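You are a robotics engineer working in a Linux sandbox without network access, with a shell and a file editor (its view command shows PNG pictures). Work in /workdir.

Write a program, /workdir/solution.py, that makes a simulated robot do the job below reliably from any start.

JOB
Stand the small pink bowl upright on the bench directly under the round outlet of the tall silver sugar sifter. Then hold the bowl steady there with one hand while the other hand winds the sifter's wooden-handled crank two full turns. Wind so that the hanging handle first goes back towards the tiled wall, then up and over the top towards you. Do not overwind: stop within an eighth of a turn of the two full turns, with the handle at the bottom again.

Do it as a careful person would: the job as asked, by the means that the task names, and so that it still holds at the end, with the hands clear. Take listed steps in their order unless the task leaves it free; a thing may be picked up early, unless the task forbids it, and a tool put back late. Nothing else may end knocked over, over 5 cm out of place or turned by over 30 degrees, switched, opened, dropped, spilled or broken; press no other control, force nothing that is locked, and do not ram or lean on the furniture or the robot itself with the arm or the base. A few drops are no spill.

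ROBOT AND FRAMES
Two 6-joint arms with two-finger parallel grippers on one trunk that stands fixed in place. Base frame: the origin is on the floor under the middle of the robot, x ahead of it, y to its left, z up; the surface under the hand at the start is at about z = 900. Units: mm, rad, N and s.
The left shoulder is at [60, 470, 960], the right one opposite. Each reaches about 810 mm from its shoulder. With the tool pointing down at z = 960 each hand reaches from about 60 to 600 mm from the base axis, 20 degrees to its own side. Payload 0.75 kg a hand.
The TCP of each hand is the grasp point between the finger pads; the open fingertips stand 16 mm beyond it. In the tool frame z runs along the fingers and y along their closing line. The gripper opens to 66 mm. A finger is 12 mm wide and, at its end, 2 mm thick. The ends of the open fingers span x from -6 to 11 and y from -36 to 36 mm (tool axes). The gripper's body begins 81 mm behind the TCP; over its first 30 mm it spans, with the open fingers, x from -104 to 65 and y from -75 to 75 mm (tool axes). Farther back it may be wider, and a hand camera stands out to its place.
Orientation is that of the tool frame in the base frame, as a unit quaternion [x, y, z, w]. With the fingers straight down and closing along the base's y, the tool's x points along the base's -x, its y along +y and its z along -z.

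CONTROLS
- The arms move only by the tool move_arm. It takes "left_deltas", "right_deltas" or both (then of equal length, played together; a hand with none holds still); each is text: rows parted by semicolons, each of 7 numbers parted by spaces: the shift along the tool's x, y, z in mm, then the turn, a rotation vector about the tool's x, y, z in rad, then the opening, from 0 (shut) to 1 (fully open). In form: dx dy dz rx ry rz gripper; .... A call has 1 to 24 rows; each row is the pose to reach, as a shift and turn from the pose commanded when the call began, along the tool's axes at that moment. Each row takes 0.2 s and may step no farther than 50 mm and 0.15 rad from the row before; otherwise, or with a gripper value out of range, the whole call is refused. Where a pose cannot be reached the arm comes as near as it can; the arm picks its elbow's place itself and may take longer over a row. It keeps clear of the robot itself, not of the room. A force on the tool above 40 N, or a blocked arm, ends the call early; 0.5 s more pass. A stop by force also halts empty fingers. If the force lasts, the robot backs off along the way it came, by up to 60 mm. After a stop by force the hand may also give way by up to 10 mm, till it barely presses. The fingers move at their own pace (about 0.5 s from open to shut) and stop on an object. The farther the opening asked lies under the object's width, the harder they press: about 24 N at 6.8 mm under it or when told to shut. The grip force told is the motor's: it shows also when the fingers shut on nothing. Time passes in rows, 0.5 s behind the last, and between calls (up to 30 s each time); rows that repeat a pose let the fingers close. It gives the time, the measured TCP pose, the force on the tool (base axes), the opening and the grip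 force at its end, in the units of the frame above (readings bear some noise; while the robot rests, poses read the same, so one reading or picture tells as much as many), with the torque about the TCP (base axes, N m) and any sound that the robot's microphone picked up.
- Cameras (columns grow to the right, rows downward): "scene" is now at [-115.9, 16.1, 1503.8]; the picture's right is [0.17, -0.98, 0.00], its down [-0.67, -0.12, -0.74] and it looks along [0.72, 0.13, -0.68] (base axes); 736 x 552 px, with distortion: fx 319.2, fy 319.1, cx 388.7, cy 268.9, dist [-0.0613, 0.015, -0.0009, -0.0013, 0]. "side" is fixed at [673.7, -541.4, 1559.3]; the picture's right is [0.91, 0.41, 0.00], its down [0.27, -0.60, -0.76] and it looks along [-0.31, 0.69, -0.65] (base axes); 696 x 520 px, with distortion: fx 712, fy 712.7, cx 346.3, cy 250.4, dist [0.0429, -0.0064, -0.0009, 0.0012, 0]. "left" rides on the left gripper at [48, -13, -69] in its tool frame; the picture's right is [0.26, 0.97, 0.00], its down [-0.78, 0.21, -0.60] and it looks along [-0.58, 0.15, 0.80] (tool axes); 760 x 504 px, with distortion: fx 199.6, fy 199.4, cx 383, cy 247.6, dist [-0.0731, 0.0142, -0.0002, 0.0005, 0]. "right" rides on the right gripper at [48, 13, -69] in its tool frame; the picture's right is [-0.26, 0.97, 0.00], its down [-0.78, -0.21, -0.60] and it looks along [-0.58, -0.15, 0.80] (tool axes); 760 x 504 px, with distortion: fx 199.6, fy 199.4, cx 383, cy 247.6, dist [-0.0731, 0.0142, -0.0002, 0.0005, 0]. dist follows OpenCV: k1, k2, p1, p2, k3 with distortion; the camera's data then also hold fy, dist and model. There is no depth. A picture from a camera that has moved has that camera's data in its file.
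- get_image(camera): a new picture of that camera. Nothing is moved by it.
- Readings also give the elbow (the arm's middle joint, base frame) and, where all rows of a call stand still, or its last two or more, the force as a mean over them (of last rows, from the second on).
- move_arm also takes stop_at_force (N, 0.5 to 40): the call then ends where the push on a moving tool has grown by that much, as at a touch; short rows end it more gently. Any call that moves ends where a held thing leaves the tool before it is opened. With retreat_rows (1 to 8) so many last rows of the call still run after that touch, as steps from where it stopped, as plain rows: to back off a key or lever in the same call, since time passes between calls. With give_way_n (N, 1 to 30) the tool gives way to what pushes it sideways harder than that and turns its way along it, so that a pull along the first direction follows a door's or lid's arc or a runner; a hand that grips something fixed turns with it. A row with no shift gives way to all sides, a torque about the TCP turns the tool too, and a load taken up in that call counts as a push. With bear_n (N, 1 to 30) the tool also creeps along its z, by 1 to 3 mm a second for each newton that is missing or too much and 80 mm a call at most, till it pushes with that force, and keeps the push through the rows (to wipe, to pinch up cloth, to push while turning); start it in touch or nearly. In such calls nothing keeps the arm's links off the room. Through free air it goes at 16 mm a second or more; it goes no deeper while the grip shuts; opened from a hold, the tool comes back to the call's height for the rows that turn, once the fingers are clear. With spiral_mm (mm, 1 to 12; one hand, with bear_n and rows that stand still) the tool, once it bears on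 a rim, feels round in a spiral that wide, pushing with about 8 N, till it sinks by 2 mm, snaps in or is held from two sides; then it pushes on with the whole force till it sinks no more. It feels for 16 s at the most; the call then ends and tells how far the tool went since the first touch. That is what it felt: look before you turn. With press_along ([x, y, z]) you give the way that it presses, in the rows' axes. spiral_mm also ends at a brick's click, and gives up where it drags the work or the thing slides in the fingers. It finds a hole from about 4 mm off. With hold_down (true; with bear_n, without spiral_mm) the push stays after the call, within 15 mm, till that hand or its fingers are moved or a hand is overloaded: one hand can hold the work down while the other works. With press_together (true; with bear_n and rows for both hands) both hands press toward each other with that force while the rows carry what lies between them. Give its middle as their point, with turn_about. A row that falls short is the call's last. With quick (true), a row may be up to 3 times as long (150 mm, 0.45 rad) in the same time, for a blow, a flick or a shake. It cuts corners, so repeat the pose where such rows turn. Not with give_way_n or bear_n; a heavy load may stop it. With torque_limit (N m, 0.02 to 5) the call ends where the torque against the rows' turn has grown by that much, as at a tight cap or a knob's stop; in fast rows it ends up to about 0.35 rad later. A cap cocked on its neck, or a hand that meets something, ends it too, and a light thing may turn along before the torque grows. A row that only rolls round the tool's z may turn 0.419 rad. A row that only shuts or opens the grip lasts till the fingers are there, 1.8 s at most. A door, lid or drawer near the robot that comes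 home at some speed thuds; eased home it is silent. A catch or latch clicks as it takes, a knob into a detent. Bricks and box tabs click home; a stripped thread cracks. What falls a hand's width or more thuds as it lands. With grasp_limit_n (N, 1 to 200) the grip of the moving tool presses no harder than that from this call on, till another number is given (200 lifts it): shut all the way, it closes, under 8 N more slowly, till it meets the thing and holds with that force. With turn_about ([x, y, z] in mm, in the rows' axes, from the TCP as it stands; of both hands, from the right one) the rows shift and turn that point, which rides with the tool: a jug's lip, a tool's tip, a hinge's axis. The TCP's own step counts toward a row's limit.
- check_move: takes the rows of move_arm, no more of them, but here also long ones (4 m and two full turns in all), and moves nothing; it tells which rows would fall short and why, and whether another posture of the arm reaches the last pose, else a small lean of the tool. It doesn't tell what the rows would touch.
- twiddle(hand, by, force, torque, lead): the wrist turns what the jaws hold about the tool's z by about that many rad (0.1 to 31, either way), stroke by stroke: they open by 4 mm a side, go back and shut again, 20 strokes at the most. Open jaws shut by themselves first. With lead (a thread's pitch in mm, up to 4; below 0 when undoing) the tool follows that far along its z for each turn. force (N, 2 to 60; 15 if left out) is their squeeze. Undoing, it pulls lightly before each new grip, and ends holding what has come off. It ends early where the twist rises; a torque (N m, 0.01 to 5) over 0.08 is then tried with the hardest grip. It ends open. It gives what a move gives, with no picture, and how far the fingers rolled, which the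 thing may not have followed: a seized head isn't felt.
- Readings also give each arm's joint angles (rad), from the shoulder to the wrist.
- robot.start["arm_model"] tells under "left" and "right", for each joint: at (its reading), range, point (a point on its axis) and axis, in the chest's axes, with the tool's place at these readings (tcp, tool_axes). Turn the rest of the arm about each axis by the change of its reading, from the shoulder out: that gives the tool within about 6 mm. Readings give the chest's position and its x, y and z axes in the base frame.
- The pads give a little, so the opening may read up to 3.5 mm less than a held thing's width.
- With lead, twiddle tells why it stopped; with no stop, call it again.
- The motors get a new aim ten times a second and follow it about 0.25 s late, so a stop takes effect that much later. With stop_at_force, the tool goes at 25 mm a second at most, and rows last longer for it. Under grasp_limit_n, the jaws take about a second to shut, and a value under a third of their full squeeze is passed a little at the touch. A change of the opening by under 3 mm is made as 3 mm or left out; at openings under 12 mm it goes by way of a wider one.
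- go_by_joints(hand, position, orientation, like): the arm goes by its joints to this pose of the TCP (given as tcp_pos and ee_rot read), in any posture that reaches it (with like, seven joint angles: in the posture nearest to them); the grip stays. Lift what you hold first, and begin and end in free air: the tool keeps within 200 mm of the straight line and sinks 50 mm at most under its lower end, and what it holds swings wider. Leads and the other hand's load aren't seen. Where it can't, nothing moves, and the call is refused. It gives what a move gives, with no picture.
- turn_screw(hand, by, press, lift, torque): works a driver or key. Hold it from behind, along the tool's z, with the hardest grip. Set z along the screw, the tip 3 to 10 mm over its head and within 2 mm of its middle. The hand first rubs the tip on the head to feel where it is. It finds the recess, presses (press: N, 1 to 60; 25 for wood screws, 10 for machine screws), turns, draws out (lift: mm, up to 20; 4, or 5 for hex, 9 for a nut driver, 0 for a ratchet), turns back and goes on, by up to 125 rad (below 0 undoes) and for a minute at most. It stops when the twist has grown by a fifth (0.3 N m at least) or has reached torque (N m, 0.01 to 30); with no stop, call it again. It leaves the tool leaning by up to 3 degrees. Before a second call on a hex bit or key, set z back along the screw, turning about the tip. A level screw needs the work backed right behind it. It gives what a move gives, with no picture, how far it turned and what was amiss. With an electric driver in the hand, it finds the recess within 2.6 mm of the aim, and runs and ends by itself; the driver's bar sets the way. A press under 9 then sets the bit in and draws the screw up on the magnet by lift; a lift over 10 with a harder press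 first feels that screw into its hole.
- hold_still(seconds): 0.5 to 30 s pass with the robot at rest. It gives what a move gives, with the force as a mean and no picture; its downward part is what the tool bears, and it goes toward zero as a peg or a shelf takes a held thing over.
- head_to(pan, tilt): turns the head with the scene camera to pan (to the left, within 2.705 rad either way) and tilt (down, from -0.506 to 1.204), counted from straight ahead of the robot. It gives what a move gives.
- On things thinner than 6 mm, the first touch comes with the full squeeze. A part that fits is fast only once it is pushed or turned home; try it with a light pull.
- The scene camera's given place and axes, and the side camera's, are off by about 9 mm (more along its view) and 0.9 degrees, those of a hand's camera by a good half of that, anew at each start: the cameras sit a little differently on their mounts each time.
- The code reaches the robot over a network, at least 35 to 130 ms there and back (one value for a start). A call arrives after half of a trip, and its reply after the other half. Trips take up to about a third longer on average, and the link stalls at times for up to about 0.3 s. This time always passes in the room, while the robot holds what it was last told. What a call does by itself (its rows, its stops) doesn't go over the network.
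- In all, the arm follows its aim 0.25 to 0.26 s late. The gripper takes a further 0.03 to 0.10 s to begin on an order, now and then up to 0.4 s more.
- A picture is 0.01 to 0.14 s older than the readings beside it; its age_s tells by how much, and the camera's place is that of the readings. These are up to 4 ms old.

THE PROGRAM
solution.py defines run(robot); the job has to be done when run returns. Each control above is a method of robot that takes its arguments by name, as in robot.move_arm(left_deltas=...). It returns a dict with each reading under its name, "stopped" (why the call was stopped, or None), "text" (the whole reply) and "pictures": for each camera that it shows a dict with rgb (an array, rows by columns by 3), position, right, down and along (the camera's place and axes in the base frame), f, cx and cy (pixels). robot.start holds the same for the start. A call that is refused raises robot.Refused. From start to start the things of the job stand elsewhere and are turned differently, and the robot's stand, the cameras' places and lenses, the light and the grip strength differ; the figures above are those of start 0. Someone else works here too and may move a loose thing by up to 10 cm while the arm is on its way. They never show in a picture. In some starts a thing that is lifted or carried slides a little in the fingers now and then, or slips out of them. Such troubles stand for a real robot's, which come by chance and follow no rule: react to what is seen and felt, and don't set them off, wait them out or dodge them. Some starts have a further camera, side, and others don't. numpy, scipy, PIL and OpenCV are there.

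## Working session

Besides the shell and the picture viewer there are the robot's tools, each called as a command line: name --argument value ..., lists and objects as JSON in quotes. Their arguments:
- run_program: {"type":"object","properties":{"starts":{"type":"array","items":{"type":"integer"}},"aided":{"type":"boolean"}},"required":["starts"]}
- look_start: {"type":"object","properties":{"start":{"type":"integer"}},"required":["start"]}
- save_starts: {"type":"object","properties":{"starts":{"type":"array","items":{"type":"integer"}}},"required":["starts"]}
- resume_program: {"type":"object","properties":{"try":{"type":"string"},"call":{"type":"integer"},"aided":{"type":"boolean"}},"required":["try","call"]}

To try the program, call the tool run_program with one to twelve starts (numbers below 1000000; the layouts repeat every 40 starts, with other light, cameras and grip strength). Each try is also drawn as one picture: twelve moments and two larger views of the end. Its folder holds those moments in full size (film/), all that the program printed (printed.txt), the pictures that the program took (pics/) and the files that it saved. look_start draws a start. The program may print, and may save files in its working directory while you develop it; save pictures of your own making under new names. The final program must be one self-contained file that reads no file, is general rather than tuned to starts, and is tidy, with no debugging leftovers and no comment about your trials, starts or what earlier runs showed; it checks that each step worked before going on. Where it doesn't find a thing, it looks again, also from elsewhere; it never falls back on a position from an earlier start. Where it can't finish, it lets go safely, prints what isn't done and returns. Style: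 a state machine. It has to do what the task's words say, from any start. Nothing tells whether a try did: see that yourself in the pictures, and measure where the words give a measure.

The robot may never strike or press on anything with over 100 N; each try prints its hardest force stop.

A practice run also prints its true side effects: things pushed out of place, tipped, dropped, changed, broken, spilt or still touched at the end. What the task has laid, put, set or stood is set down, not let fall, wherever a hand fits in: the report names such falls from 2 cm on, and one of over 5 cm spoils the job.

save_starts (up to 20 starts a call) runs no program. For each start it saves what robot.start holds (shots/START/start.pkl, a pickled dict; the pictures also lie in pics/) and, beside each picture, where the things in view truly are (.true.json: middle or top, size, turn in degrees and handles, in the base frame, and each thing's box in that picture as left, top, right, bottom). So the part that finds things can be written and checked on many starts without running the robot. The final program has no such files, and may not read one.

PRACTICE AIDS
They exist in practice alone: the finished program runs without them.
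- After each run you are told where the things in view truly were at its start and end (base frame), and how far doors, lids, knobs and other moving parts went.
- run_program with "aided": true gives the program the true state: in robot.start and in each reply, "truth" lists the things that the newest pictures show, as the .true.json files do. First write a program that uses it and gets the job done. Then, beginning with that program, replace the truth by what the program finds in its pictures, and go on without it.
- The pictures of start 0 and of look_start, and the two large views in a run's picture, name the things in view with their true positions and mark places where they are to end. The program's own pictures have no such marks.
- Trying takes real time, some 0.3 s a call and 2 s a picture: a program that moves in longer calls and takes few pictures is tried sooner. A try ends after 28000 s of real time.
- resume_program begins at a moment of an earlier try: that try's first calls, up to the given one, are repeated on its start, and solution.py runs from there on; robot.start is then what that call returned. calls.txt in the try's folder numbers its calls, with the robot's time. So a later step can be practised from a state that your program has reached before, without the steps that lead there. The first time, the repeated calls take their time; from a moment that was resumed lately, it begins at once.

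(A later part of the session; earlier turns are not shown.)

```bash
cd /workdir; cat dev/job.py
```

```text
class Job:
    """The job as a state machine: each state is a method that returns the next one."""

    REST = {"left": np.array([0.64, -0.49, 1.96, -0.1, 1.06, -2.8]),
            "right": np.array([0.37, -0.3, 2.43, -0.28, -0.6, 1.79])}
    GAZES = [(0.08, 0.65), (-0.15, 0.75), (0.3, 0.75)]
    GATE = np.array([-125.0, -20.0, 0.0])
    LIFT = 12.0
    TURNS = 720.0
    DRIVE = 4.5
    CAGE = 31.0

    def __init__(self, robot):
        self.rig = Rig(robot)
        self.left, self.right = self.rig.left, self.rig.right
        self.left_eye, self.right_eye = Eye(self.left), Eye(self.right)
        self.bowl = self.hold = self.stroke = self.problem = None
        self.dip, self.homing, self.on_handle = 60, False, False
        self.angle, self.laps, self.phase = 0.0, 0.0, 0.0

    def run(self):
        state, visits = self.survey, {}
        while state:
            stage = (state, self.angle // 90)
            visits[stage] = visits.get(stage, 0) + 1
            if visits[stage] > (20 if state == self.wind else 9):
                state = self.give_up("no success in the step " + state.__name__)
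            note_state(self, state)  #dbg
            try:
                state = state()
            except self.rig.robot.Refused as refusal:
                state = None if state == self.let_go else self.give_up("a move was refused: %s" % refusal)
        if self.problem:
            print("Not done: %s. The crank has gone %.0f of %.0f degrees." % (self.problem, self.angle, self.TURNS))

    def give_up(self, problem):
        self.problem = problem
        return self.let_go

    def overviews(self):
        for pan, tilt in self.GAZES:
            self.rig.call("head_to", pan=pan, tilt=tilt)
            yield View(self.rig.call("get_image", camera="scene")["pictures"]["scene"])

    def see_bowl(self, view, spots, least=0.25):
        """Look for the bowl at these spots and note where it is."""
        foot, axes, clearness, pink = search_bowl(view, spots)
        note_bowl(self, view, foot, axes, clearness, pink)  #dbg
        if clearness < least or pink < 0.35:
            return False
        self.bowl = foot + (axes[:, 2] - UP) * BOWL_HEIGHT
        return True

    def watch(self, reach):
        """Take a picture with the left hand. Returns how far the bowl is from where it was thought, or None."""
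        view, before = self.left_eye.look(), self.bowl
        self.left_eye.sight(self.angle, 1)
        spots = bench_grid((-reach, reach), (-reach, reach), reach / 30) + before - BENCH * UP
        return np.linalg.norm(self.bowl - before) if self.see_bowl(view, spots) else None

    @property
    def miss(self):
        """The level shift that would bring the bowl right under the outlet."""
        return (self.left_eye.seen - self.bowl) * [1, 1, 0]

    def survey(self):
        """Take the hands out of the head's view and find the sifter."""
        for arm in (self.left, self.right):
            arm.swing(self.REST[arm.side])
        for view in self.overviews():
            spot, clearness = search_sifter(view)
            print("scene sifter", spot, clearness)  #dbg
            if clearness > 0.3:
                self.left_eye.expect(spot, 11)
                return self.find_bowl
        return self.give_up("the sifter was not found")

    def find_bowl(self):
        """Look for the bowl with the head, then at it and the sifter with the left hand."""
        self.left.swing(self.REST["left"])
        spot = self.left_eye.spot
        spots = bench_grid((spot[0] - 420, spot[0] + 60), (spot[1] - 280, spot[1] + 320), 5.0)
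        found = any(self.see_bowl(view, spots) for view in self.overviews())
        self.left.settle(*rim_pose(self.left, spot + [-240, 90, 140], 25), 10, 30)
        view = self.left_eye.look()
        self.left_eye.sight(self.angle, 1)
        if self.see_bowl(view, spots, 0.3) or found:
            return self.take_bowl
        return self.find_bowl

    def take_bowl(self):
        """Come down on the rim in stages, looking again at each, and pinch it."""
        arm, spot = self.left, self.left_eye.spot
        offset = (self.bowl - spot)[:2]
        along = np.clip(offset @ self.GATE[:2] / (self.GATE @ self.GATE), 0, 1)
        self.homing = np.linalg.norm(offset - along * self.GATE[:2]) < 25
        if self.homing:
            self.dip = choose_dip(arm, np.linspace(self.bowl, spot, 4), spot, (36, 39, 42, 45), 8)
        else:
            self.dip = choose_dip(arm, np.linspace(self.bowl, spot + self.GATE, 4), spot, range(35, 61, 5), 20)
        print("dip", self.dip, "homing", self.homing)  #dbg
        if self.dip is None:
            return self.give_up("the bowl or its place is out of reach")
        arm.opening = 30
        for back, reach in ((100, 150), (42, 120), (0, 60)):
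            position, frame = rim_pose(arm, self.bowl, self.dip)
            if not arm.settle(position - back * frame[:, 2], frame, 2 + back / 20, 10 + back / 5):
                return self.back_off
            moved = self.watch(reach)
            if moved is None:
                return self.back_off
            if moved > 12 + 0.2 * back:
                self.withdraw()
                return self.take_bowl
        position, frame = rim_pose(arm, self.bowl, self.dip)
        if np.linalg.norm(position - arm.position) > 2.5:
            arm.settle(position, frame, 1.5)
        arm.grip(0, 20)
        return self.carry_bowl if arm.gap < 12 else self.back_off

    def withdraw(self):
        """Open the left hand and draw it out of the bowl."""
        arm = self.left
        if arm.opening == 0:
            arm.grip(30)
        position, frame = arm.position, arm.frame
        if position[2] < BENCH + BOWL_HEIGHT + 45:
            arm.line(position - 60 * frame[:, 2], frame, 12)
            arm.go(arm.goal)

    def back_off(self):
        """After a mishap: get clear of the bowl and look for it anew."""
        self.withdraw()
        if self.watch(150) is not None:
            return self.take_bowl
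        self.left.line(self.left.position + [-60, 20, 60], self.left.frame)
        return self.find_bowl

    def carry_bowl(self):
        """Carry the bowl just above the bench, to the gate before the sifter or from there under the outlet."""
        arm, eye = self.left, self.left_eye
        shift = self.LIFT * UP
        for _ in range(10):
            place = arm.position + shift
            if not arm.settle(place, rim_pose(arm, self.bowl + shift, self.dip)[1], 3, 12):
                return self.back_off
            self.bowl = self.bowl + shift
            moved = self.watch(30)
            if moved is None or moved > 15:
                break
            rest = self.miss + (0 if self.homing else self.GATE)
            if np.linalg.norm(rest) < (3 if self.homing else 10):
                break
            shift = rest * min(1, 80 / np.linalg.norm(rest)) + (place - arm.position) * UP
        drop = np.clip(self.bowl[2] - eye.seen[2], self.LIFT - 8, self.LIFT + 6)
        if not arm.settle(arm.position - (drop - 1) * UP, arm.forward(arm.goal)[1], 2, 4):
            return self.back_off
        self.bowl = self.bowl - drop * UP
        return self.check_bowl

    def check_bowl(self):
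        """Let the bowl stand by itself and see where it is."""
        self.left.grip(30)
        if self.watch(40) is None:
            return self.back_off
        print("miss", self.miss)  #dbg
        if np.linalg.norm(self.miss) < 14:
            return self.hold_bowl
        self.withdraw()
        return self.take_bowl

    def hold_bowl(self):
        """Pinch the rim of the standing bowl lightly, and slide it the last bit of the way."""
        arm = self.left
        arm.grip(0, 10)
        for nudges in range(4):
            moved, self.hold = self.watch(30), arm.gap
            print("miss", self.miss)  #dbg
            if moved is None or moved > 15 or not 1 < self.hold < 14:
                break
            if np.linalg.norm(self.miss) < 5 + 2 * nudges:
                return self.face_crank
            arm.settle(arm.position + self.miss, arm.forward(arm.goal)[1], 2, 4)
            self.bowl = self.bowl + self.miss
        return self.back_off

    def face_crank(self):
        """Bring the open right hand to the plane beside the handle's end, and get its bearings."""
        arm, eye = self.right, self.right_eye
        if self.stroke is None:
            eye.expect(self.left_eye.spot, 7)
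            self.stroke = Stroke(arm, eye.spot)
            arm.grip(50)
            arm.swing(self.stroke.posture(self.phase, 1.2))
            eye.look()
            eye.sight(self.angle, 2)
        return self.find_crank

    def see_crank(self, guess, reach=24):
        """Take a picture with the right hand and note the crank's angle, if it shows near the guess."""
        eye, angles, angle = self.right_eye, guess + np.arange(-reach, reach + 1), np.inf
        eye.look()
        for _ in range(3):
            best = angles[eye.crank_scores(angles).argmax()]
            if angle is None or abs(best - angle) < 5:
                break
            angle = eye.sight(best, 4)
        self.stroke = Stroke(self.right, eye.spot, self.stroke.elbow)
        note_crank(self, angle)  #dbg
        if angle is None or eye.crank_scores([angle])[0] < 0.27:
            return False
        self.angle = angle
        return True

    def circle_to(self, phase):
        """Move the right hand round beside the handle's end."""
        for self.phase in np.linspace(self.phase, phase, int(abs(phase - self.phase) / 40) + 2)[1:]:
            self.right.swing(self.stroke.posture(self.phase, 1))

    def find_crank(self):
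        """From beside the handle's end: see how far the crank has gone, from other places if need be."""
        for phase in (None, self.angle - self.laps, 30, -60):
            if phase is not None:
                self.circle_to(phase)
            if self.see_crank(self.angle, 30 if phase is None else 150):
                break
        else:
            return self.give_up("the crank was not found")
        if self.angle > self.TURNS - 15:
            return self.let_go
        if self.angle - self.laps > self.stroke.TOP - 20:
            for q in self.stroke.flip(self.phase, 1):
                self.right.swing(q)
            self.laps, self.phase = self.laps + 360, self.phase - 360
        return self.take_handle if self.holding() else self.check_bowl

    def holding(self):
        return abs(self.left.gap - self.hold) < 3

    def take_handle(self):
        """Slide the open right hand on to the handle from its end."""
        arm = self.right
        if abs(self.angle - self.laps - self.phase) > 15:
            self.circle_to(self.angle - self.laps)
        self.stroke, self.phase = Stroke(arm, self.right_eye.spot), self.angle - self.laps
        arm.swing(self.stroke.posture(self.phase, 0.8))
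        arm.learn()
        if not self.see_crank(self.angle, 12):
            return self.find_crank
        self.phase, self.on_handle = self.angle - self.laps, True
        if not all(arm.go(self.stroke.posture(self.phase, aside)) for aside in (0.4, 0)):
            return self.leave_handle
        arm.learn()
        return self.wind

    def pinch_handle(self):
        self.right.grip(0, 10)
        return 14 < self.right.gap < 28

    def drive(self, phase):
        """Push the handle on to this phase. False if the hand was stopped."""
        arm, self.phase = self.right, phase
        if phase > 0:
            arm.park()
        q = self.stroke.lifting(phase, arm.goal[1] if phase > 0 else 0)
        went = arm.go(q, self.DRIVE * self.stroke.push(q, phase))
        arm.learn()
        return went

    def wind(self):
        """One step round. The handle rides loosely between the fingers where a pad can push it, else pinched."""
        arm, stroke = self.right, self.stroke
        end = min(stroke.TOP, self.TURNS + 6 - self.laps)
        if self.phase > end - 3 or not self.holding():
            return self.leave_handle
        stride = 20 if stroke.overlap < 15 and 45 < self.phase < 150 else 33
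        phases = np.linspace(self.phase, end, 2 * int((end - self.phase) / stride) + 3)[1:3]
        loose = all(abs(stroke.share(stroke.posture(a), a)) > (0.62 if a < -60 else 0.74) for a in phases)
        if not loose and self.phase + self.laps - self.angle > 5 and self.phase < end - 15:
            return self.reseat
        if loose and arm.opening != self.CAGE:
            arm.grip(self.CAGE)
        if not loose and arm.opening and not self.pinch_handle():
            return self.leave_handle
        went = all(self.drive(phase) for phase in phases)
        reached = stroke.angle_of(arm.position, self.phase) + self.laps
        if not self.see_crank(reached - 3):
            if not self.pinch_handle():
                return self.leave_handle
            self.angle = reached
        note_wind(self)  #dbg
        apart = np.linalg.norm(np.cross(LEFT, self.stroke.point(self.angle - self.laps) - arm.position))
        return self.wind if went and apart < 24 else self.leave_handle

    def reseat(self):
        """A pinched handle rolls deeper into the hand as it turns: take it anew, near the fingertips."""
        self.phase = self.angle - self.laps - 3
        self.right.grip(self.CAGE + 5)
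        return self.wind if self.right.go(self.stroke.posture(self.phase)) else self.leave_handle

    def slide_off(self):
        arm = self.right
        self.phase = self.stroke.angle_of(arm.position, self.phase)
        arm.grip(50)
        for aside in (0.15, 0.5, 1):
            arm.swing(self.stroke.posture(self.phase, aside))
        self.on_handle = False

    def leave_handle(self):
        """Open the right hand and slide it off the handle's end."""
        self.slide_off()
        return self.find_crank

    def let_go(self):
        """Take both hands clear, and see that the bowl stands where it should."""
        if self.on_handle:
            self.slide_off()
        if self.stroke:
            self.right.swing(self.REST["right"])
        self.withdraw()
        if not self.problem and (self.watch(40) is None or np.linalg.norm(self.miss) > 20):
            self.problem = "the bowl has not stayed under the outlet"
        self.left.line(self.left.position + [-80, 40, 50], self.left.frame)


def run(robot):
    robot = spy = Spy(robot)  #dbg
    Job(robot).run()
    spy.save()  #dbg
```

```bash
cd /workdir; cat dev/stroke.py dev/bowl.py
```

```text
class Stroke:
    """Postures that carry the handle round with the elbow parked, so that only the wrist lifts.

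    The hand hangs down over the near half of the circle, straightens towards the far point and
    bends up behind the handle to the top. There it has to let go and bend down again.
    Angles of the crank are in degrees from the bottom, from TOP - 360 to TOP.
    """

    TOP = 192.0
    CLEAR = -180.0

    def __init__(self, arm, spot, elbow=None):
        self.arm, self.spot, self.elbow = arm, spot, elbow
        out = spot + AXLE - arm.shoulder
        self.far = 90 + np.degrees(np.arctan2(out[2], out[0]))
        self.overlap = arm.reach + FINGERTIP - np.linalg.norm(self.circle(self.far, HANDLE_END) - arm.shoulder)
        self.wrists = np.arange(-1.75, 1.75, 0.02)
        low, high = arm.straight + np.interp(self.overlap, [0, 25], [0.16, 0.25]), 1.7
        for _ in range(12 if elbow is None else 0):
            self.elbow = (low + high) / 2
            if max(self.span(w) for w in self.wrists[50:95:2]) > self.distance(self.far):
                low = self.elbow
            else:
                high = self.elbow
        self.spans = np.array([self.span(w) for w in self.wrists])

    def circle(self, angle, y):
        a = np.radians(angle)
        return self.spot + AXLE + [CRANK_RADIUS * np.sin(a), y, -CRANK_RADIUS * np.cos(a)]

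    def point(self, angle, aside=0.0):
        """Where the TCP aims: on the handle, nearer its end where reach is short, or (aside 1) clear of it."""
        y = HANDLE_END + np.interp(angle, [-20, 70], [28, np.clip(0.5 * self.overlap + 4, 3, 22)])
        return self.circle(angle, y + aside * (self.CLEAR - y))

    def distance(self, angle, aside=0.0):
        return np.linalg.norm(self.point(angle, aside) - self.arm.shoulder)

    def bent(self, wrist):
        roll, offsets = 0.4 * np.tanh((wrist / 0.6) ** 3), self.arm.offsets
        return np.array([0.6, 0.6, self.elbow, roll - offsets[3], wrist - offsets[4], 1.57])

    def span(self, wrist):
        return np.linalg.norm(self.arm.forward(self.bent(wrist))[0] - self.arm.shoulder)

    def wrist(self, angle, aside):
        top, distance = self.spans.argmax(), self.distance(angle, aside)
        shortest, longest = self.distance(self.far - 180), self.distance(self.far)
        distance -= (longest - self.spans[top]) * (max(0.0, distance - shortest) / (longest - shortest)) ** 4
        part = slice(top + 1) if angle > self.far else slice(None, top - 1, -1)
        return np.interp(distance, self.spans[part], self.wrists[part])

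    def posture(self, angle, aside=0.0):
        return self.pointed(self.wrist(angle, aside), self.point(angle, aside))

    def lifting(self, angle, shoulder):
        """The posture with the shoulder no higher than it is, for it is too weak to lift the crank."""
        q = self.posture(angle)
        target = self.arm.forward(q)[0]
        for _ in range(6 if q[1] < shoulder else 0):
            q[1] = shoulder
            tcp, axes, jacobian, _ = self.arm.forward(q)
            q[[0, 4]] += np.linalg.solve(axes.T[:2] @ jacobian[:3, [0, 4]], axes.T[:2] @ (target - tcp))
            q[5] += np.arctan(axes[1, 1] / axes[1, 0])
        return q

    def pointed(self, wrist, target):
        """With this wrist bend, the TCP on the line from the shoulder to the target."""
        arm, q, free = self.arm, self.bent(wrist), [0, 1]
        target = arm.shoulder + unit(target - arm.shoulder) * self.span(wrist)
        lowest = arm.limits[1, 1] - 0.04
        for step in range(14):
            if step == 6 and q[1] > lowest:
                q[1], free = lowest, [0, 2, 4]
            tcp, axes, jacobian, _ = arm.forward(q)
            q[free] += np.linalg.lstsq(jacobian[:3, free], target - tcp, rcond=None)[0]
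            q[5] += np.arctan(axes[1, 1] / axes[1, 0])
        return q

    def flip(self, angle, aside):
        """Postures from wrist up to wrist down, in a plane beside the handle's end."""
        target, path = self.point(angle, aside) - self.arm.shoulder, []
        for wrist in np.linspace(self.wrist(angle, aside), self.wrist(angle - 360, aside), 7)[1:]:
            stretch = np.sqrt((self.span(wrist) ** 2 - target[1] ** 2) / (target[0] ** 2 + target[2] ** 2))
            path.append(self.pointed(wrist, self.arm.shoulder + target * [stretch, 1, stretch]))
        return path

    def share(self, q, angle):
        """How squarely a pad faces the way that the handle goes, from -1 to 1."""
        return heading(0, -angle) @ self.arm.forward(q)[1][:, 1]

    def push(self, q, angle):
        """The force, mostly across the pads, that drives the crank with one newton."""
        share = self.share(q, angle)
        return (self.arm.forward(q)[1][:, 1] * share + 0.25 * heading(0, -angle)) / (share * share + 0.25)

    def angle_of(self, position, near):
        """The crank angle, close to `near`, that goes with a place of the TCP."""
        x, _, z = position - self.spot - AXLE
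        return near + (np.degrees(np.arctan2(x, -z)) - near + 180) % 360 - 180


FLARE = np.radians(7.0)
RIM_POSTURE = [0.6, 0.3, 1.5, -0.4, 0.8, -2.6]
HAND = np.array([[x, y, z] for xs, ys, zs in (((40, 60), (-22, -4), (-62, -82)),
                                              ((0, 22), (-75, -40, 0, 40, 75), (-81,)),
                                              ((30,), (-30, 0, 30), (-130, -190)))
                 for x in xs for y in ys for z in zs], float)


def rim_pose(arm, foot, dip):
    """TCP and tool axes for a pinch on the left side of the rim, with the hand's camera on top."""
    out = foot - arm.shoulder
    azimuth = np.degrees(np.arctan2(out[1], out[0])) + 16 * np.sign(arm.shoulder[1])
    side, along = heading(azimuth + 90), heading(azimuth, dip)
    closing = UP * np.sin(FLARE) - side * np.cos(FLARE)
    return (foot + side * 38.5 - heading(azimuth) * 2 + UP * (BOWL_HEIGHT - 3),
            tool_frame(along - closing * (along @ closing), closing))


def clearance(position, frame, spot):
    """The least distance of the hand from the sifter's drum and hanging crank."""
    x, y, z = (HAND @ frame.T + position - spot).T
    beside, below = np.hypot(x, y) - np.interp(z, [225, 330], [52, 62]), 166 - z
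    drum = np.where((beside > 0) & (below > 0), np.hypot(beside, below), np.maximum(beside, below))
    handle = np.linalg.norm([x, y - np.clip(y, -127, -64), z - 115], axis=0) - 12
    bar = np.linalg.norm([x, y + 60, z - np.clip(z, 115, 200)], axis=0) - 7
    return min(drum.min(), handle.min(), bar.min())


def choose_dip(arm, feet, spot, dips, margin):
    """The steepest dip at which the hand reaches a bowl at all these feet, clear of the sifter."""
    choices = []
    for dip in dips:
        poses = [rim_pose(arm, foot, dip) for foot in feet]
        solved = [arm.solve(*pose, RIM_POSTURE) for pose in poses]
        if all(miss < 1 for _, miss in solved):
            room = min(clearance(position + 10 * UP, frame, spot) for position, frame in poses)
            bend = min(q[2] for q, _ in solved)
            choices.append((min(room - margin, 0) + 20 * min(bend - 0.95, 0), dip))
    return max(choices)[1] if choices else None
```

```bash
cd /workdir; cat dev/see.py
```

```text
class View:
    """A picture, freed of its distortion, with maps of its edges by direction."""

    WAYS = 12

    def __init__(self, picture):
        rgb, self.focal = picture["rgb"], picture["f"]
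        self.position = np.array(picture["position"], float)
        self.axes = Rotation.from_matrix(
            np.array([picture[k] for k in ("right", "down", "along")]).T).as_matrix()
        lens = np.array([[self.focal, 0, picture["cx"]],
                         [0, picture.get("fy", self.focal), picture["cy"]], [0, 0, 1]])
        self.size = np.array(rgb.shape[1::-1]) + 60
        ideal = np.array([[self.focal, 0, self.size[0] / 2], [0, self.focal, self.size[1] / 2], [0, 0, 1]])
        maps = cv2.initUndistortRectifyMap(lens, np.array(picture.get("dist", [0.0] * 5)), None, ideal,
                                           tuple(int(n) for n in self.size), cv2.CV_32FC1)
        self.rgb = cv2.remap(rgb.astype(np.float32), *maps, cv2.INTER_LINEAR, borderMode=cv2.BORDER_REPLICATE)
        self.seen = cv2.remap(np.ones(rgb.shape[:2], np.uint8), *maps, cv2.INTER_NEAREST) > 0
        self.seen[[0, -1]] = self.seen[:, [0, -1]] = False
        self.white = np.percentile(self.rgb[self.seen].mean(1), 85)
        self.log = cv2.GaussianBlur(np.log(self.rgb + 0.12 * self.white), (0, 0), 0.9)
        black = cv2.GaussianBlur(self.rgb.max(2), (0, 0), 1.5) < 0.22 * self.white
        self.dark = cv2.dilate(black.astype(np.uint8), np.ones((5, 5))) > 0

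    def project(self, points):
        local = (points - self.position) @ self.axes
        return local[..., :2] / np.maximum(local[..., 2:], 5) * self.focal + self.size / 2

    def lookup(self, image, pixels, layer=None):
        u, v = np.moveaxis(np.clip(np.rint(pixels), 0, self.size - 1).astype(int), -1, 0)
        return image[v, u] if layer is None else image[layer, v, u]

    def directions(self, ends):
        """Which map of edges goes with each piece of a line, given by the pixels of its ends."""
        way = ends[..., 1, :] - ends[..., 0, :]
        return np.rint(np.arctan2(way[..., 0], -way[..., 1]) / np.pi * self.WAYS).astype(int) % self.WAYS

    def edges(self, image, hidden=None):
        """For each direction of a normal, how clearly an edge lies at each pixel (0 to 1)."""
        gx, gy = (cv2.Sobel(image, -1, *order, scale=0.125) for order in ((1, 0), (0, 1)))
        xx, xy, yy = (gx * gx).sum(2), (gx * gy).sum(2), (gy * gy).sum(2)
        floor = 0.02 ** 2 + 0.8 * cv2.GaussianBlur(xx + yy, (0, 0), 2.5)
        unknown = ~self.seen if hidden is None else ~self.seen | hidden
        layers = []
        for a in np.arange(self.WAYS) * np.pi / self.WAYS:
            c, s = np.float32([np.cos(a), np.sin(a)])
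            across = c * c * xx + 2 * c * s * xy + s * s * yy
            layer = np.maximum(across - 5 * (xx + yy - across), 0) / (0.5 * (xx + yy) + floor)
            layers.append(np.where(unknown, np.float32(0.15), np.minimum(layer, 1)))
        return layers


def fit(view, layers, outline, place, count, blurs=(4, 3, 2, 1.5, 1, 0.7, 0.5, 0.5), tries=6000):
    """Fit a model's edges to a picture by drawing its parameters ever more narrowly.

    The `count` parameters are in units of their expected spread. outline(x) gives the edges in
    sight, as short pieces, and place(pieces, x) puts these where the parameters x say.
    Returns the best parameters, the mean clearness of the edges there and the covariance that is left.
    """
    random = np.random.default_rng(0)
    best, spread, kept = np.zeros(count), 1.3 * np.eye(count), np.zeros((1, count))
    for blur in blurs:
        pieces = outline(best)
        ends = view.project(place(pieces, best))
        if len(ends) < 20:
            return best, 0.0, np.eye(count)
        pixels, layer = ends.mean(1), view.directions(ends)
        slopes = np.stack([view.project(place(pieces, best + 0.1 * step)).mean(1) - pixels
                           for step in np.eye(count)]).astype(np.float32) * 10
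        maps = np.stack([cv2.GaussianBlur(m, (0, 0), blur) for m in layers])
        drawn = kept[random.integers(len(kept), size=tries)] + random.normal(size=(tries, count)) @ spread
        drawn[:len(kept)] = kept
        shift = (drawn - best).astype(np.float32)
        u, v = (np.clip(shift @ slopes[..., k] + np.float32(pixels[:, k] + 0.5), 0, view.size[k] - 1)
                .astype(np.int32) for k in (0, 1))
        clearness = maps[layer, v, u].mean(1)
        order = np.argsort(0.004 / (1 + 0.4 * blur) * (drawn ** 2).sum(1) - clearness)
        kept, best = drawn[order[:40]], drawn[order[0]]
        spread = 0.55 * np.linalg.cholesky(np.cov(kept.T) + 1e-6 * np.eye(count)).T
    normals = (ends[:, 1] - ends[:, 0]) @ [[0, 1], [-1, 0]]
    effects = (slopes * normals).sum(2) / (np.linalg.norm(normals, axis=1) + 1e-6)
    knowledge = (effects * maps[layer, v[order[0]], u[order[0]]]) @ effects.T / 30
    return kept[:10].mean(0), float(clearness[order[0]]), np.linalg.inv(np.eye(count) + knowledge)


def chain(corners, step):
    """A line through corners, cut into short pieces."""
    points = [p for a, b in zip(corners[:-1], corners[1:])
              for p in np.linspace(a, b, int(np.linalg.norm(np.subtract(b, a)) / step) + 2)[:-1]]
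    points = np.array(points + [corners[-1]], float)
    return np.stack([points[:-1], points[1:]], 1)


FINGER_EDGE = [[16.9, 11.8, -16.0], [10.7, -0.4, 14.0], [0.0, 0.0, 14.0], [-8.0, 0.0, -26.0]]


def camera_offset(view, position, frame, gap):
    """How far (tool axes) a hand's camera sits from its stated place, by where it sees the fingers."""
    edge = chain(FINGER_EDGE, 1.5) + [0, gap / 2, 0]
    pieces = np.vstack([edge, edge * [1, -1, 1]])
    shade = np.minimum(view.rgb.max(2, keepdims=True) / view.white, 0.5).repeat(3, 2)
    layers = view.edges(cv2.GaussianBlur(0.5 * shade, (0, 0), 0.9))
    x, clearness, _ = fit(view, layers, lambda x: pieces, lambda p, x: position + (p - 4.5 * x) @ frame.T, 3,
                          blurs=(6, 4, 3, 2, 1.5, 1, 0.7, 0.5), tries=3000)
    return 4.5 * x if clearness > 0.5 else np.zeros(3)


class Solid:
    """A convex body: the edges that it shows to an eye, and the points that it hides."""

    def __init__(self, points, step=4.0):
        hull = ConvexHull(points)
        self.normals, self.offsets = hull.equations[:, :3], hull.equations[:, 3]
        pieces, faces = [], []
        for face, (corners, beside) in enumerate(zip(hull.simplices, hull.neighbors)):
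            for k, other in enumerate(beside):
                if other > face and self.normals[face] @ self.normals[other] < 0.9999:
                    pieces.append(chain(points[np.delete(corners, k)], step))
                    faces += [(face, other)] * len(pieces[-1])
        self.pieces, self.faces = np.vstack(pieces), np.array(faces)
        self.sharp = (self.normals[self.faces[:, 0]] * self.normals[self.faces[:, 1]]).sum(1) < 0.5

    def edges(self, eye):
        facing = (self.normals @ eye + self.offsets > 0)[self.faces].sum(1)
        return self.pieces[(facing == 1) | (self.sharp & (facing == 2))]

    def hides(self, eye, points):
        start, rate = self.normals @ eye + self.offsets + 0.3, (points - eye) @ self.normals.T + 1e-9
        enter = np.where(rate < 0, -start / rate, 0).max(1)
        leave = np.where(rate > 0, -start / rate, 1).min(1)
        return enter < np.minimum(leave, 1)


RING = np.array([[np.cos(a), np.sin(a)] for a in np.arange(48) * np.pi / 24])


def turned(*profile, step=4.0):
    """An upright round body from (radius, height) pairs."""
    return Solid(np.array([[*(r * p), z] for r, z in profile for p in RING]), step)


def peg(radius, y0, y1, z, step):
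    return Solid(np.array([[radius * c, y, z + radius * s] for y in (y0, y1) for c, s in RING[::2]]), step)


def block(xs, ys, zs):
    return Solid(np.array([[x, y, z] for x in xs for y in ys for z in zs], float))


# The sifter about the spot on the bench under its outlet, the crank about its axle, the bowl about its foot.
AXLE = np.array([0.0, 0.0, 200.0])
CRANK_RADIUS, HANDLE_END = 85.0, -127.0
SIFTER = [turned((49.4, 225), (62, 330)), turned((51.7, 166), (51.7, 225)),
          block((50, 144), (-16, 16), (187, 212)), block((112, 144), (-16, 16), (11, 187)),
          block((93.5, 198.6), (-78, 78), (0, 11))]
CRANK = [peg(11.8, HANDLE_END, -64, -CRANK_RADIUS, 1.5), peg(10, -67.4, -52, 0, 3.0),
         block((-7, 7), (-63, -57), (-CRANK_RADIUS, 0))]
BOWL_RADIUS, BOWL_HEIGHT = 41.1, 56.0
BOWL = [turned((24.6, 0), (33.0, 9), (37.7, 21.4), (BOWL_RADIUS, BOWL_HEIGHT - 1), step=2.0)]


def outline(view, bodies, poses, first=0):
    """The edges in sight of each body (a list of solids) from the first on, in that body's own frame."""
    found = []
    for body, (axes, origin) in zip(bodies[first:], poses[first:]):
        pieces = np.vstack([solid.edges((view.position - origin) @ axes) for solid in body])
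        points = pieces.mean(1) @ axes.T + origin
        shown = view.lookup(view.seen, view.project(points))
        for other, (other_axes, other_origin) in zip(bodies, poses):
            for solid in other:
                shown &= ~solid.hides((view.position - other_origin) @ other_axes,
                                      (points - other_origin) @ other_axes)
        found.append(pieces[shown])
    return found


def placed(pieces, poses):
    return np.vstack([part @ axes.T + origin for part, (axes, origin) in zip(pieces, poses)])


def match(view, layers, bodies, poses, count, **options):
    """Fit bodies whose poses are poses(x) to a picture."""
    return fit(view, layers, lambda x: outline(view, bodies, poses(x)),
               lambda pieces, x: placed(pieces, poses(x)), count, **options)


def sifter_poses(spot, angle, tilt=np.eye(3)):
    """Poses of the sifter and its crank."""
    return [(tilt, spot), (tilt @ turn(-LEFT * np.radians(angle)), spot + tilt @ AXLE)]


def bench_grid(xs, ys, step):
    return np.array([[x, y, BENCH] for x in np.arange(*xs, step) for y in np.arange(*ys, step)])


def search_sifter(view):
    """The spot under the outlet from a picture of the whole bench, and how clear the match is."""
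    layers = view.edges(view.log, view.dark)
    maps = np.stack([cv2.GaussianBlur(m, (0, 0), 1.5) for m in layers])
    shifts = np.vstack([bench_grid((-60, 60), (-60, 60), 5.0) + (z - BENCH) * UP for z in (-16, 0, 16)])
    found = []
    for middle in bench_grid((520, 800), (-300, 350), 120.0):
        poses = sifter_poses(middle, 0)
        pieces = placed(outline(view, [SIFTER, CRANK], poses), poses)[::2]
        scores = view.lookup(maps, view.project(pieces.mean(1) + shifts[:, None]),
                             view.directions(view.project(pieces))).mean(1)
        found.append((scores.max(), middle + shifts[scores.argmax()]))
    fits = []
    for _, spot in sorted(found, key=lambda f: -f[0])[:3]:
        def poses(x):
            return sifter_poses(spot + x[:3] * [12, 6, 10], 0, turn(x[3:] * 0.012))
        x, clearness, _ = match(view, layers, [SIFTER, CRANK], poses, 6, blurs=(2, 1.5, 1, 0.7, 0.5), tries=2500)
        fits.append((clearness, poses(x)[0][1]))
    clearness, spot = max(fits, key=lambda f: f[0])
    return spot, clearness


def bowl_layers(view):
    """Edge maps that favour the bowl's outline, and how pink each pixel is beside the bench's wood."""
    log = np.log(cv2.GaussianBlur(view.rgb, (0, 0), 1.0) + 2)
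    pixels = view.project(bench_grid((330, 760), (-300, 400), 6.0))
    samples = view.lookup(log, pixels)[view.lookup(view.seen & ~view.dark, pixels)]
    low, high = np.percentile(samples[:, 1], [45, 85])
    wood = np.median(samples[(samples[:, 1] >= low) & (samples[:, 1] <= high)], 0)
    red, green, blue = np.moveaxis(log - wood, 2, 0)
    tint = red - green - 0.25 * (red - blue)
    pink = np.interp(tint, [0.02, 0.08, 0.22, 0.34], [0, 1, 1, -0.5]).astype(np.float32)
    pink[view.dark | ~view.seen] = np.nan
    return view.edges(np.dstack([view.log, 2 * np.clip(tint, -0.02, 0.14)]), view.dark), pink


def pinkness(view, pink, rims):
    """By how much the picture is pinker just inside these rims than outside them, where they show."""
    ring = np.c_[RING, np.zeros(len(RING))]
    rings = [view.lookup(pink, view.project(rims[:, None] + ring * r)) for r in (36, 22, 56)]
    inner, middle, outer = (np.nansum(r, 1) / (np.isfinite(r).sum(1) + 6) for r in rings)
    return 0.7 * inner + 0.3 * middle - np.maximum(outer, 0)


def search_bowl(view, spots):
    """The foot of the bowl, standing at or near one of the spots; its axes; how clear and how pink it is."""
    layers, pink = bowl_layers(view)
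    rims = spots + BOWL_HEIGHT * UP
    scores = pinkness(view, pink, rims)
    order = np.argsort(-scores)[:400]
    ring = np.c_[RING, np.zeros(len(RING))] * BOWL_RADIUS
    ends = view.project(rims[order, None, None] + np.stack([ring, np.roll(ring, 1, 0)], 1))
    maps = np.stack([cv2.GaussianBlur(m, (0, 0), 2.0) for m in layers])
    scores = scores[order] + 2 * view.lookup(maps, ends.mean(2), view.directions(ends)).mean(1)
    return fit_bowl(view, spots[order[scores.argmax()]], np.eye(3), 5, 3, (layers, pink))


def fit_bowl(view, foot, axes, shift, tilt, prepared=None):
    """Fit the bowl near a pose that is known to `shift` mm and `tilt` degrees."""
    layers, pink = prepared or bowl_layers(view)

    def poses(x):
        leaning = turn(np.radians(tilt) * np.r_[x[3:], 0]) @ axes
        return [(leaning, foot + (axes - leaning)[:, 2] * BOWL_HEIGHT + shift * x[:3])]

    x, clearness, _ = match(view, layers, [BOWL], poses, 5, tries=3000)
    axes, foot = poses(x)[0]
    return foot, axes, clearness, pinkness(view, pink, (foot + axes[:, 2] * BOWL_HEIGHT)[None])[0]


class Eye:
    """A hand's camera.

    From its pictures of the sifter it learns, as a Kalman filter, where the spot under the outlet
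    is and by how much the arm's joints are off their readings.
    """

    JOINT_DOUBT = np.radians([1.2, 1.2, 1.5, 4.0, 2.0, 3.0])
    DRIFT = np.diag(np.r_[np.radians([0.1, 0.1, 0.1, 0.3, 0.2, 0.3]), 0.3, 0.3, 0.3] ** 2)
    PLAY = np.diag(np.r_[2.5, 2.5, 2.5, np.radians([0.9, 0.9, 0.9])] ** 2)

    def __init__(self, arm):
        self.arm = arm
        self.offset = camera_offset(View(arm.rig.robot.start["pictures"][arm.side]), *arm.reading, arm.gap)
        self.spot = self.seen = self.doubt = self.view = self.layers = None
        self.lean = np.eye(3)

    def expect(self, spot, doubt):
        self.spot = self.seen = spot
        self.doubt = np.diag(np.r_[self.JOINT_DOUBT, doubt, doubt, doubt] ** 2)

    def look(self):
        arm = self.arm
        view = View(arm.rig.call("get_image", camera=arm.side)["pictures"][arm.side])
        view.position, view.axes = arm.truly(view.position + arm.reading[1] @ self.offset, view.axes)
        self.view, self.layers = view, view.edges(view.log, view.dark)
        return view

    def sight(self, angle, slack):
        """Fit the sifter in the newest picture, its crank near this angle. The angle found, or None."""
        arm, view, pivot = self.arm, self.view, self.arm.position
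        effect = np.c_[-arm.forward(arm.angles)[2], np.eye(6, 3)]
        doubt = self.doubt + self.DRIFT
        expected = effect @ doubt @ effect.T + self.PLAY
        spread = np.linalg.cholesky(expected)

        def poses(x):
            shift, lean = spread[:3] @ x[:6], turn(spread[3:] @ x[:6])
            return sifter_poses(pivot + lean @ (self.spot + shift - pivot), angle + slack * x[6], lean)

        x, clearness, left = match(view, self.layers, [SIFTER, CRANK], poses, 7,
                                   blurs=(5, 4, 3, 2.5, 2, 1.5, 1, 0.7, 0.5, 0.5), tries=8000)
        lean, seen = poses(x)[0]
        note_sifter(self, seen, lean, angle + slack * x[6], clearness, spread @ x[:6])  #dbg
        if clearness < 0.33:
            return None
        gain = doubt @ effect.T @ np.linalg.inv(expected)
        change, frame = gain @ spread @ x[:6], arm.frame
        self.doubt = doubt - gain @ (expected - spread @ left[:6, :6] @ spread.T) @ gain.T
        arm.offsets, self.spot = arm.offsets + change[:6], self.spot + change[6:]
        swing = arm.frame @ frame.T
        view.position, self.seen = (arm.position + swing @ (p - pivot) for p in (view.position, seen))
        view.axes, self.lean = swing @ view.axes, swing @ lean
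        return angle + slack * x[6]

    def crank_scores(self, angles):
        """How well the crank's edges show in the newest picture at each of these angles."""
        view, scores = self.view, []
        maps = np.stack([cv2.GaussianBlur(m, (0, 0), 1.5) for m in self.layers])
        for angle in angles:
            poses = sifter_poses(self.seen, angle, self.lean)
            ends = view.project(placed(outline(view, [SIFTER, CRANK], poses, 1), poses[1:]))
            ends = ends[~view.lookup(view.dark, ends.mean(1))]
            scores.append((view.lookup(maps, ends.mean(1), view.directions(ends)).sum() + 2) / (len(ends) + 20))
        return np.array(scores)
```

```bash
cd /workdir; cat dev/spy.py dev/build.py dev/werr.py dev/summ.py; ls runs shots; ls runs/023* | head -40
```

```text
import pickle as _pk, os as _os, time as _time
np.set_printoptions(precision=1, suppress=True, linewidth=220)
VERBOSE=False; TRUE={}; SPY=[None]
class Spy:
    """development only: records every reply"""
    def __init__(s, robot):
        s.r=robot; s.start=robot.start; s.Refused=robot.Refused; s.log=[('start',{}, {k:v for k,v in robot.start.items() if k!='pictures'})]
        SPY[0]=s; TRUE.update(things(robot.start)); s.states={}
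    def __getattr__(s, name):
        def f(**k):
            r=getattr(s.r,name)(**k); d={a:b for a,b in r.items() if a!='pictures'}
            d['cams']={c:{a:b for a,b in p.items() if a!='rgb'} for c,p in r.get('pictures',{}).items()}
            s.log.append((name,k,d)); TRUE.update(things(r))
            if r.get('stopped'): print('   STOP call',len(s.log)-1,r['stopped'][:150])
            return r
        return f
    def save(s): _pk.dump(s.log,open('log.pkl','wb')); _pk.dump(s.states,open('states.pkl','wb'))
def things(r):
    return {a['name']:a for a in r.get('truth',[]) or []}
def _n(): return len(SPY[0].log)-1
def _true(name,key): return TRUE.get(name,{}).get(key)
def _paint(view,sets,tag):
    im=np.clip(view.rgb[:,:,::-1]*(200/view.white),0,255).astype(np.uint8)
    f='ov_%03d.jpg'%_n()
    if _os.path.exists(f): im=cv2.imread(f)
    for pts,c in sets:
        for u,v in view.project(pts.mean(1)): cv2.circle(im,(int(round(u)),int(round(v))),1,c,-1)
    cv2.imwrite(f,im)
def _plain(o): return {k:v for k,v in o.__dict__.items() if k not in ('rig','arm','left','right','left_eye','right_eye','stroke','hand','eye','eyes','view','layers') and not callable(v)}
def note_state(job,state):
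    if state.__name__!='wind': print('== %s  call %d t=%.0f'%(state.__name__,_n(),job.rig.now['time_s']))
    import copy
    SPY[0].states[(_n(),state.__name__)]=copy.deepcopy({k:(None if o is None else _plain(o)) for k,o in (('job',job),('left',job.left),('right',job.right),('left_eye',job.left_eye),('right_eye',job.right_eye),('stroke',job.stroke))})
    SPY[0].save()
def note_sifter(eye,seen,lean,angle,clearness,z):
    if clearness==0: return
    S=_true('sugar sifter stand','top'); view=eye.view
    poses=sifter_poses(seen,angle,lean); pts=placed(outline(view,[SIFTER,CRANK],poses),poses); _paint(view,[(pts,(0,255,0))],'s')
    SPY[0].states[(_n(),'sifterview')]=dict(position=view.position,axes=view.axes,prior=eye.spot,found=seen,lean=lean,angle=angle,true=_true('sugar sifter crank','now'))
    eye.note='%s z %s %s clear %.2f n %d spot %s'%(eye.arm.side[0],np.round(z[:3]),np.degrees(z[3:]),clearness,len(pts),np.round(eye.spot if S is None else eye.spot-np.array(S)))
    if eye.arm.side=='left': print('  %d'%_n(),eye.note)
def note_crank(job,angle):
    eye=job.right_eye
    print('  %d'%_n(),getattr(eye,'note',''),'angle',None if angle is None else '%.0f score %.2f'%(angle,eye.crank_scores([angle])[0]),'(true %s)'%_true('sugar sifter crank','now'))
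def note_bowl(job,view,foot,axes,clearness,pink):
    B=_true('small bowl','centre'); poses=[(axes,foot)]; _paint(view,[(placed(outline(view,[BOWL],poses),poses),(255,255,0))],'b')
    c=foot+axes[:,2]*56-28*UP; SPY[0].states[(_n(),'bowlview')]=dict(position=view.position,axes=view.axes,prior=job.bowl,found=c,true=B,tilt=_true('small bowl','tilt'))
    print('  %d bowl %s tilt %.0f clear %.2f pink %.2f | tilt %s err %s | gap %.1f'%(_n(),np.round(c),np.degrees(np.arccos(axes[2,2])),clearness,pink,_true('small bowl','tilt'),None if B is None else np.round(c-np.array(B)),job.left.gap))
def note_go(arm,a):
    if VERBOSE and arm.side=='right' and a[2]<0.9: print('          go %d goal'%_n(),np.round(arm.goal*1000),'err',np.round((arm.angles-arm.goal)*1000),'lead %.0f bias %.0f way %.0f'%(1000*(a-arm.goal)[1],1000*arm.bias,arm.way[1]),'f',np.round(arm.rig.now['right_force']))
def note_wind(job):
    arm=job.right; p=job.stroke.point(job.angle-job.laps); R=arm.frame; loc=R.T@(p-arm.position); ax=R.T@LEFT; k=-loc[0]/ax[0]
    print('       phase %.0f lag %.0f open %.0f gap %.1f | handle y %.0f side %.1f depth %.1f | f %s q %s'%(job.phase,job.phase+job.laps-job.angle,arm.opening,arm.gap,p[1]-job.stroke.spot[1]+k,loc[1],-(loc[2]+k*ax[2]),np.round(job.rig.now['right_force']),np.round(arm.angles*100)))
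def resume(robot, run, call, name):
    """development only: the Job at a moment of an earlier try"""
    log=_pk.load(open('/workdir/runs/%s/log.pkl'%run,'rb'))[:call+1]; now={}
    for n,k,d in log: now.update(d); TRUE.update(things(d))
    now.update({k:v for k,v in robot.start.items() if v is not None and k!='pictures'})
    now['pictures']=_pk.load(open('/workdir/shots/0/start.pkl','rb'))['pictures']; now['arm_model']=log[0][2]['arm_model']
    spy=Spy(robot); spy.start=now; spy.log=list(log); job=Job(spy)
    st=_pk.load(open('/workdir/runs/%s/states.pkl'%run,'rb'))[(call,name)]
    for k,o in (('job',job),('left',job.left),('right',job.right),('left_eye',job.left_eye),('right_eye',job.right_eye)): o.__dict__.update(st[k])
    if st['stroke'] is not None: job.stroke=Stroke(job.right,st['stroke']['spot']); job.stroke.__dict__.update(st['stroke'])
    return spy,job
import sys,re
mode=sys.argv[1]
s=''.join(open('/workdir/dev/%s.py'%f).read() for f in ('core','see','bowl','stroke','job'))
if mode=='final':
    s=''.join(l for l in s.splitlines(True) if not l.rstrip().endswith('#dbg'))
else:
    s+=open('/workdir/dev/spy.py').read()
    if mode=='resume':
        run,call,name=sys.argv[2:5]
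        s+='''
def run(robot):
    spy,job=resume(robot,%r,%s,%r)
    job.survey=getattr(job,%r)
    job.run(); spy.save()
'''%(run,call,name,sys.argv[5] if len(sys.argv)>5 and not sys.argv[5].endswith('.py') else name)
    for f in sys.argv[2:]:
        if f.endswith('.py'): s+=open(f).read()
compile(s,'solution.py','exec')
open('/workdir/solution.py','w').write(s)
exec(open('/workdir/dev/vis.py').read())
class Fake:
    def __init__(s,st): s.start=st
for run in sys.argv[1:]:
    log=pickle.load(open('/workdir/runs/%s/log.pkl'%run,'rb')); st=pickle.load(open('/workdir/runs/%s/states.pkl'%run,'rb')); rig=Rig(Fake(log[0][2])); arm=rig.right; nows=[]; now={}
    for n,k,d in log: now={**now,**d}; nows.append(now)
    print(run)
    for (i,name),s in st.items():
        if name in('wind','leave_handle'):
            rig.now=nows[i]; arm.__dict__.update(s['right']); j=s['job']
            print('%4d %-5s phase %4.0f lag %4.0f open %2.0f'%(i,name[:5],j['phase'],j['phase']+j['laps']-j['angle'],arm.opening),'hand-plan',np.round(arm.forward(arm.angles)[0]-arm.forward(arm.goal)[0]),'dq',np.round(1000*(arm.angles-arm.goal)),'way',arm.way[:3])
import pickle, json, glob, sys
import numpy as np
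for s in range(40):
    try: d=pickle.load(open(f'shots/{s}/start.pkl','rb'))
    except Exception as e: continue
    th={}
    for f in glob.glob(f'shots/{s}/pics/*.true.json'):
        for t in json.load(open(f))['things']: th[t['name']]=t
    b=th.get('small bowl',{}); st=th.get('sugar sifter stand',{}); c=th.get('sugar sifter crank',{})
    print(s,list(d['pictures'])[3:], 'bowl',b.get('centre'),b.get('size'),'stand',st.get('top'),st.get('yaw'),'crank',c.get('pivot'),c.get('handles'),c.get('axis'),c.get('now'))
    print('      ',d['left_tcp_pos'],d['right_tcp_pos'],d['head pan, tilt'],d['chest position'],[(k,t.get('centre')) for k,t in th.items() if k not in('small bowl','sugar sifter stand','sugar sifter crank')])
runs:
003_start5
004_start5
005_start12
005_start24
005_start37
005_start52
006_start12
006_start24
006_start37
007_start5
008_start5
009_start5
010_start5
011_start5
012_start5
013_start5
014_start5
015_start5
016_start0
017_start10
017_start11
017_start2
017_start9
018_start11
018_start2
019_start11
019_start8
020_start8
021_start8
022_start8
023_start0
023_start10
023_start11

shots:
0
1
10
11
12
13
14
15
16
17
18
19
2
20
21
22
23
24
25
26
27
28
29
3
30
31
32
33
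34
35
36
37
38
39
4
5
6
7
8
9
runs/023_start0:
calls.txt
film
film.png
log.pkl
ov_019.jpg
ov_021.jpg
ov_023.jpg
ov_025.jpg
ov_028.jpg
ov_032.jpg
ov_037.jpg
ov_043.jpg
ov_048.jpg
ov_050.jpg
ov_053.jpg
ov_057.jpg
ov_059.jpg
ov_061.jpg
ov_063.jpg
ov_066.jpg
ov_068.jpg
ov_075.jpg
ov_076.jpg
ov_078.jpg
ov_084.jpg
ov_087.jpg
ov_090.jpg
ov_093.jpg
ov_096.jpg
ov_099.jpg
ov_104.jpg
ov_112.jpg
ov_118.jpg
ov_121.jpg
ov_125.jpg
ov_131.jpg
ov_134.jpg
ov_138.jpg
ov_141.jpg
```

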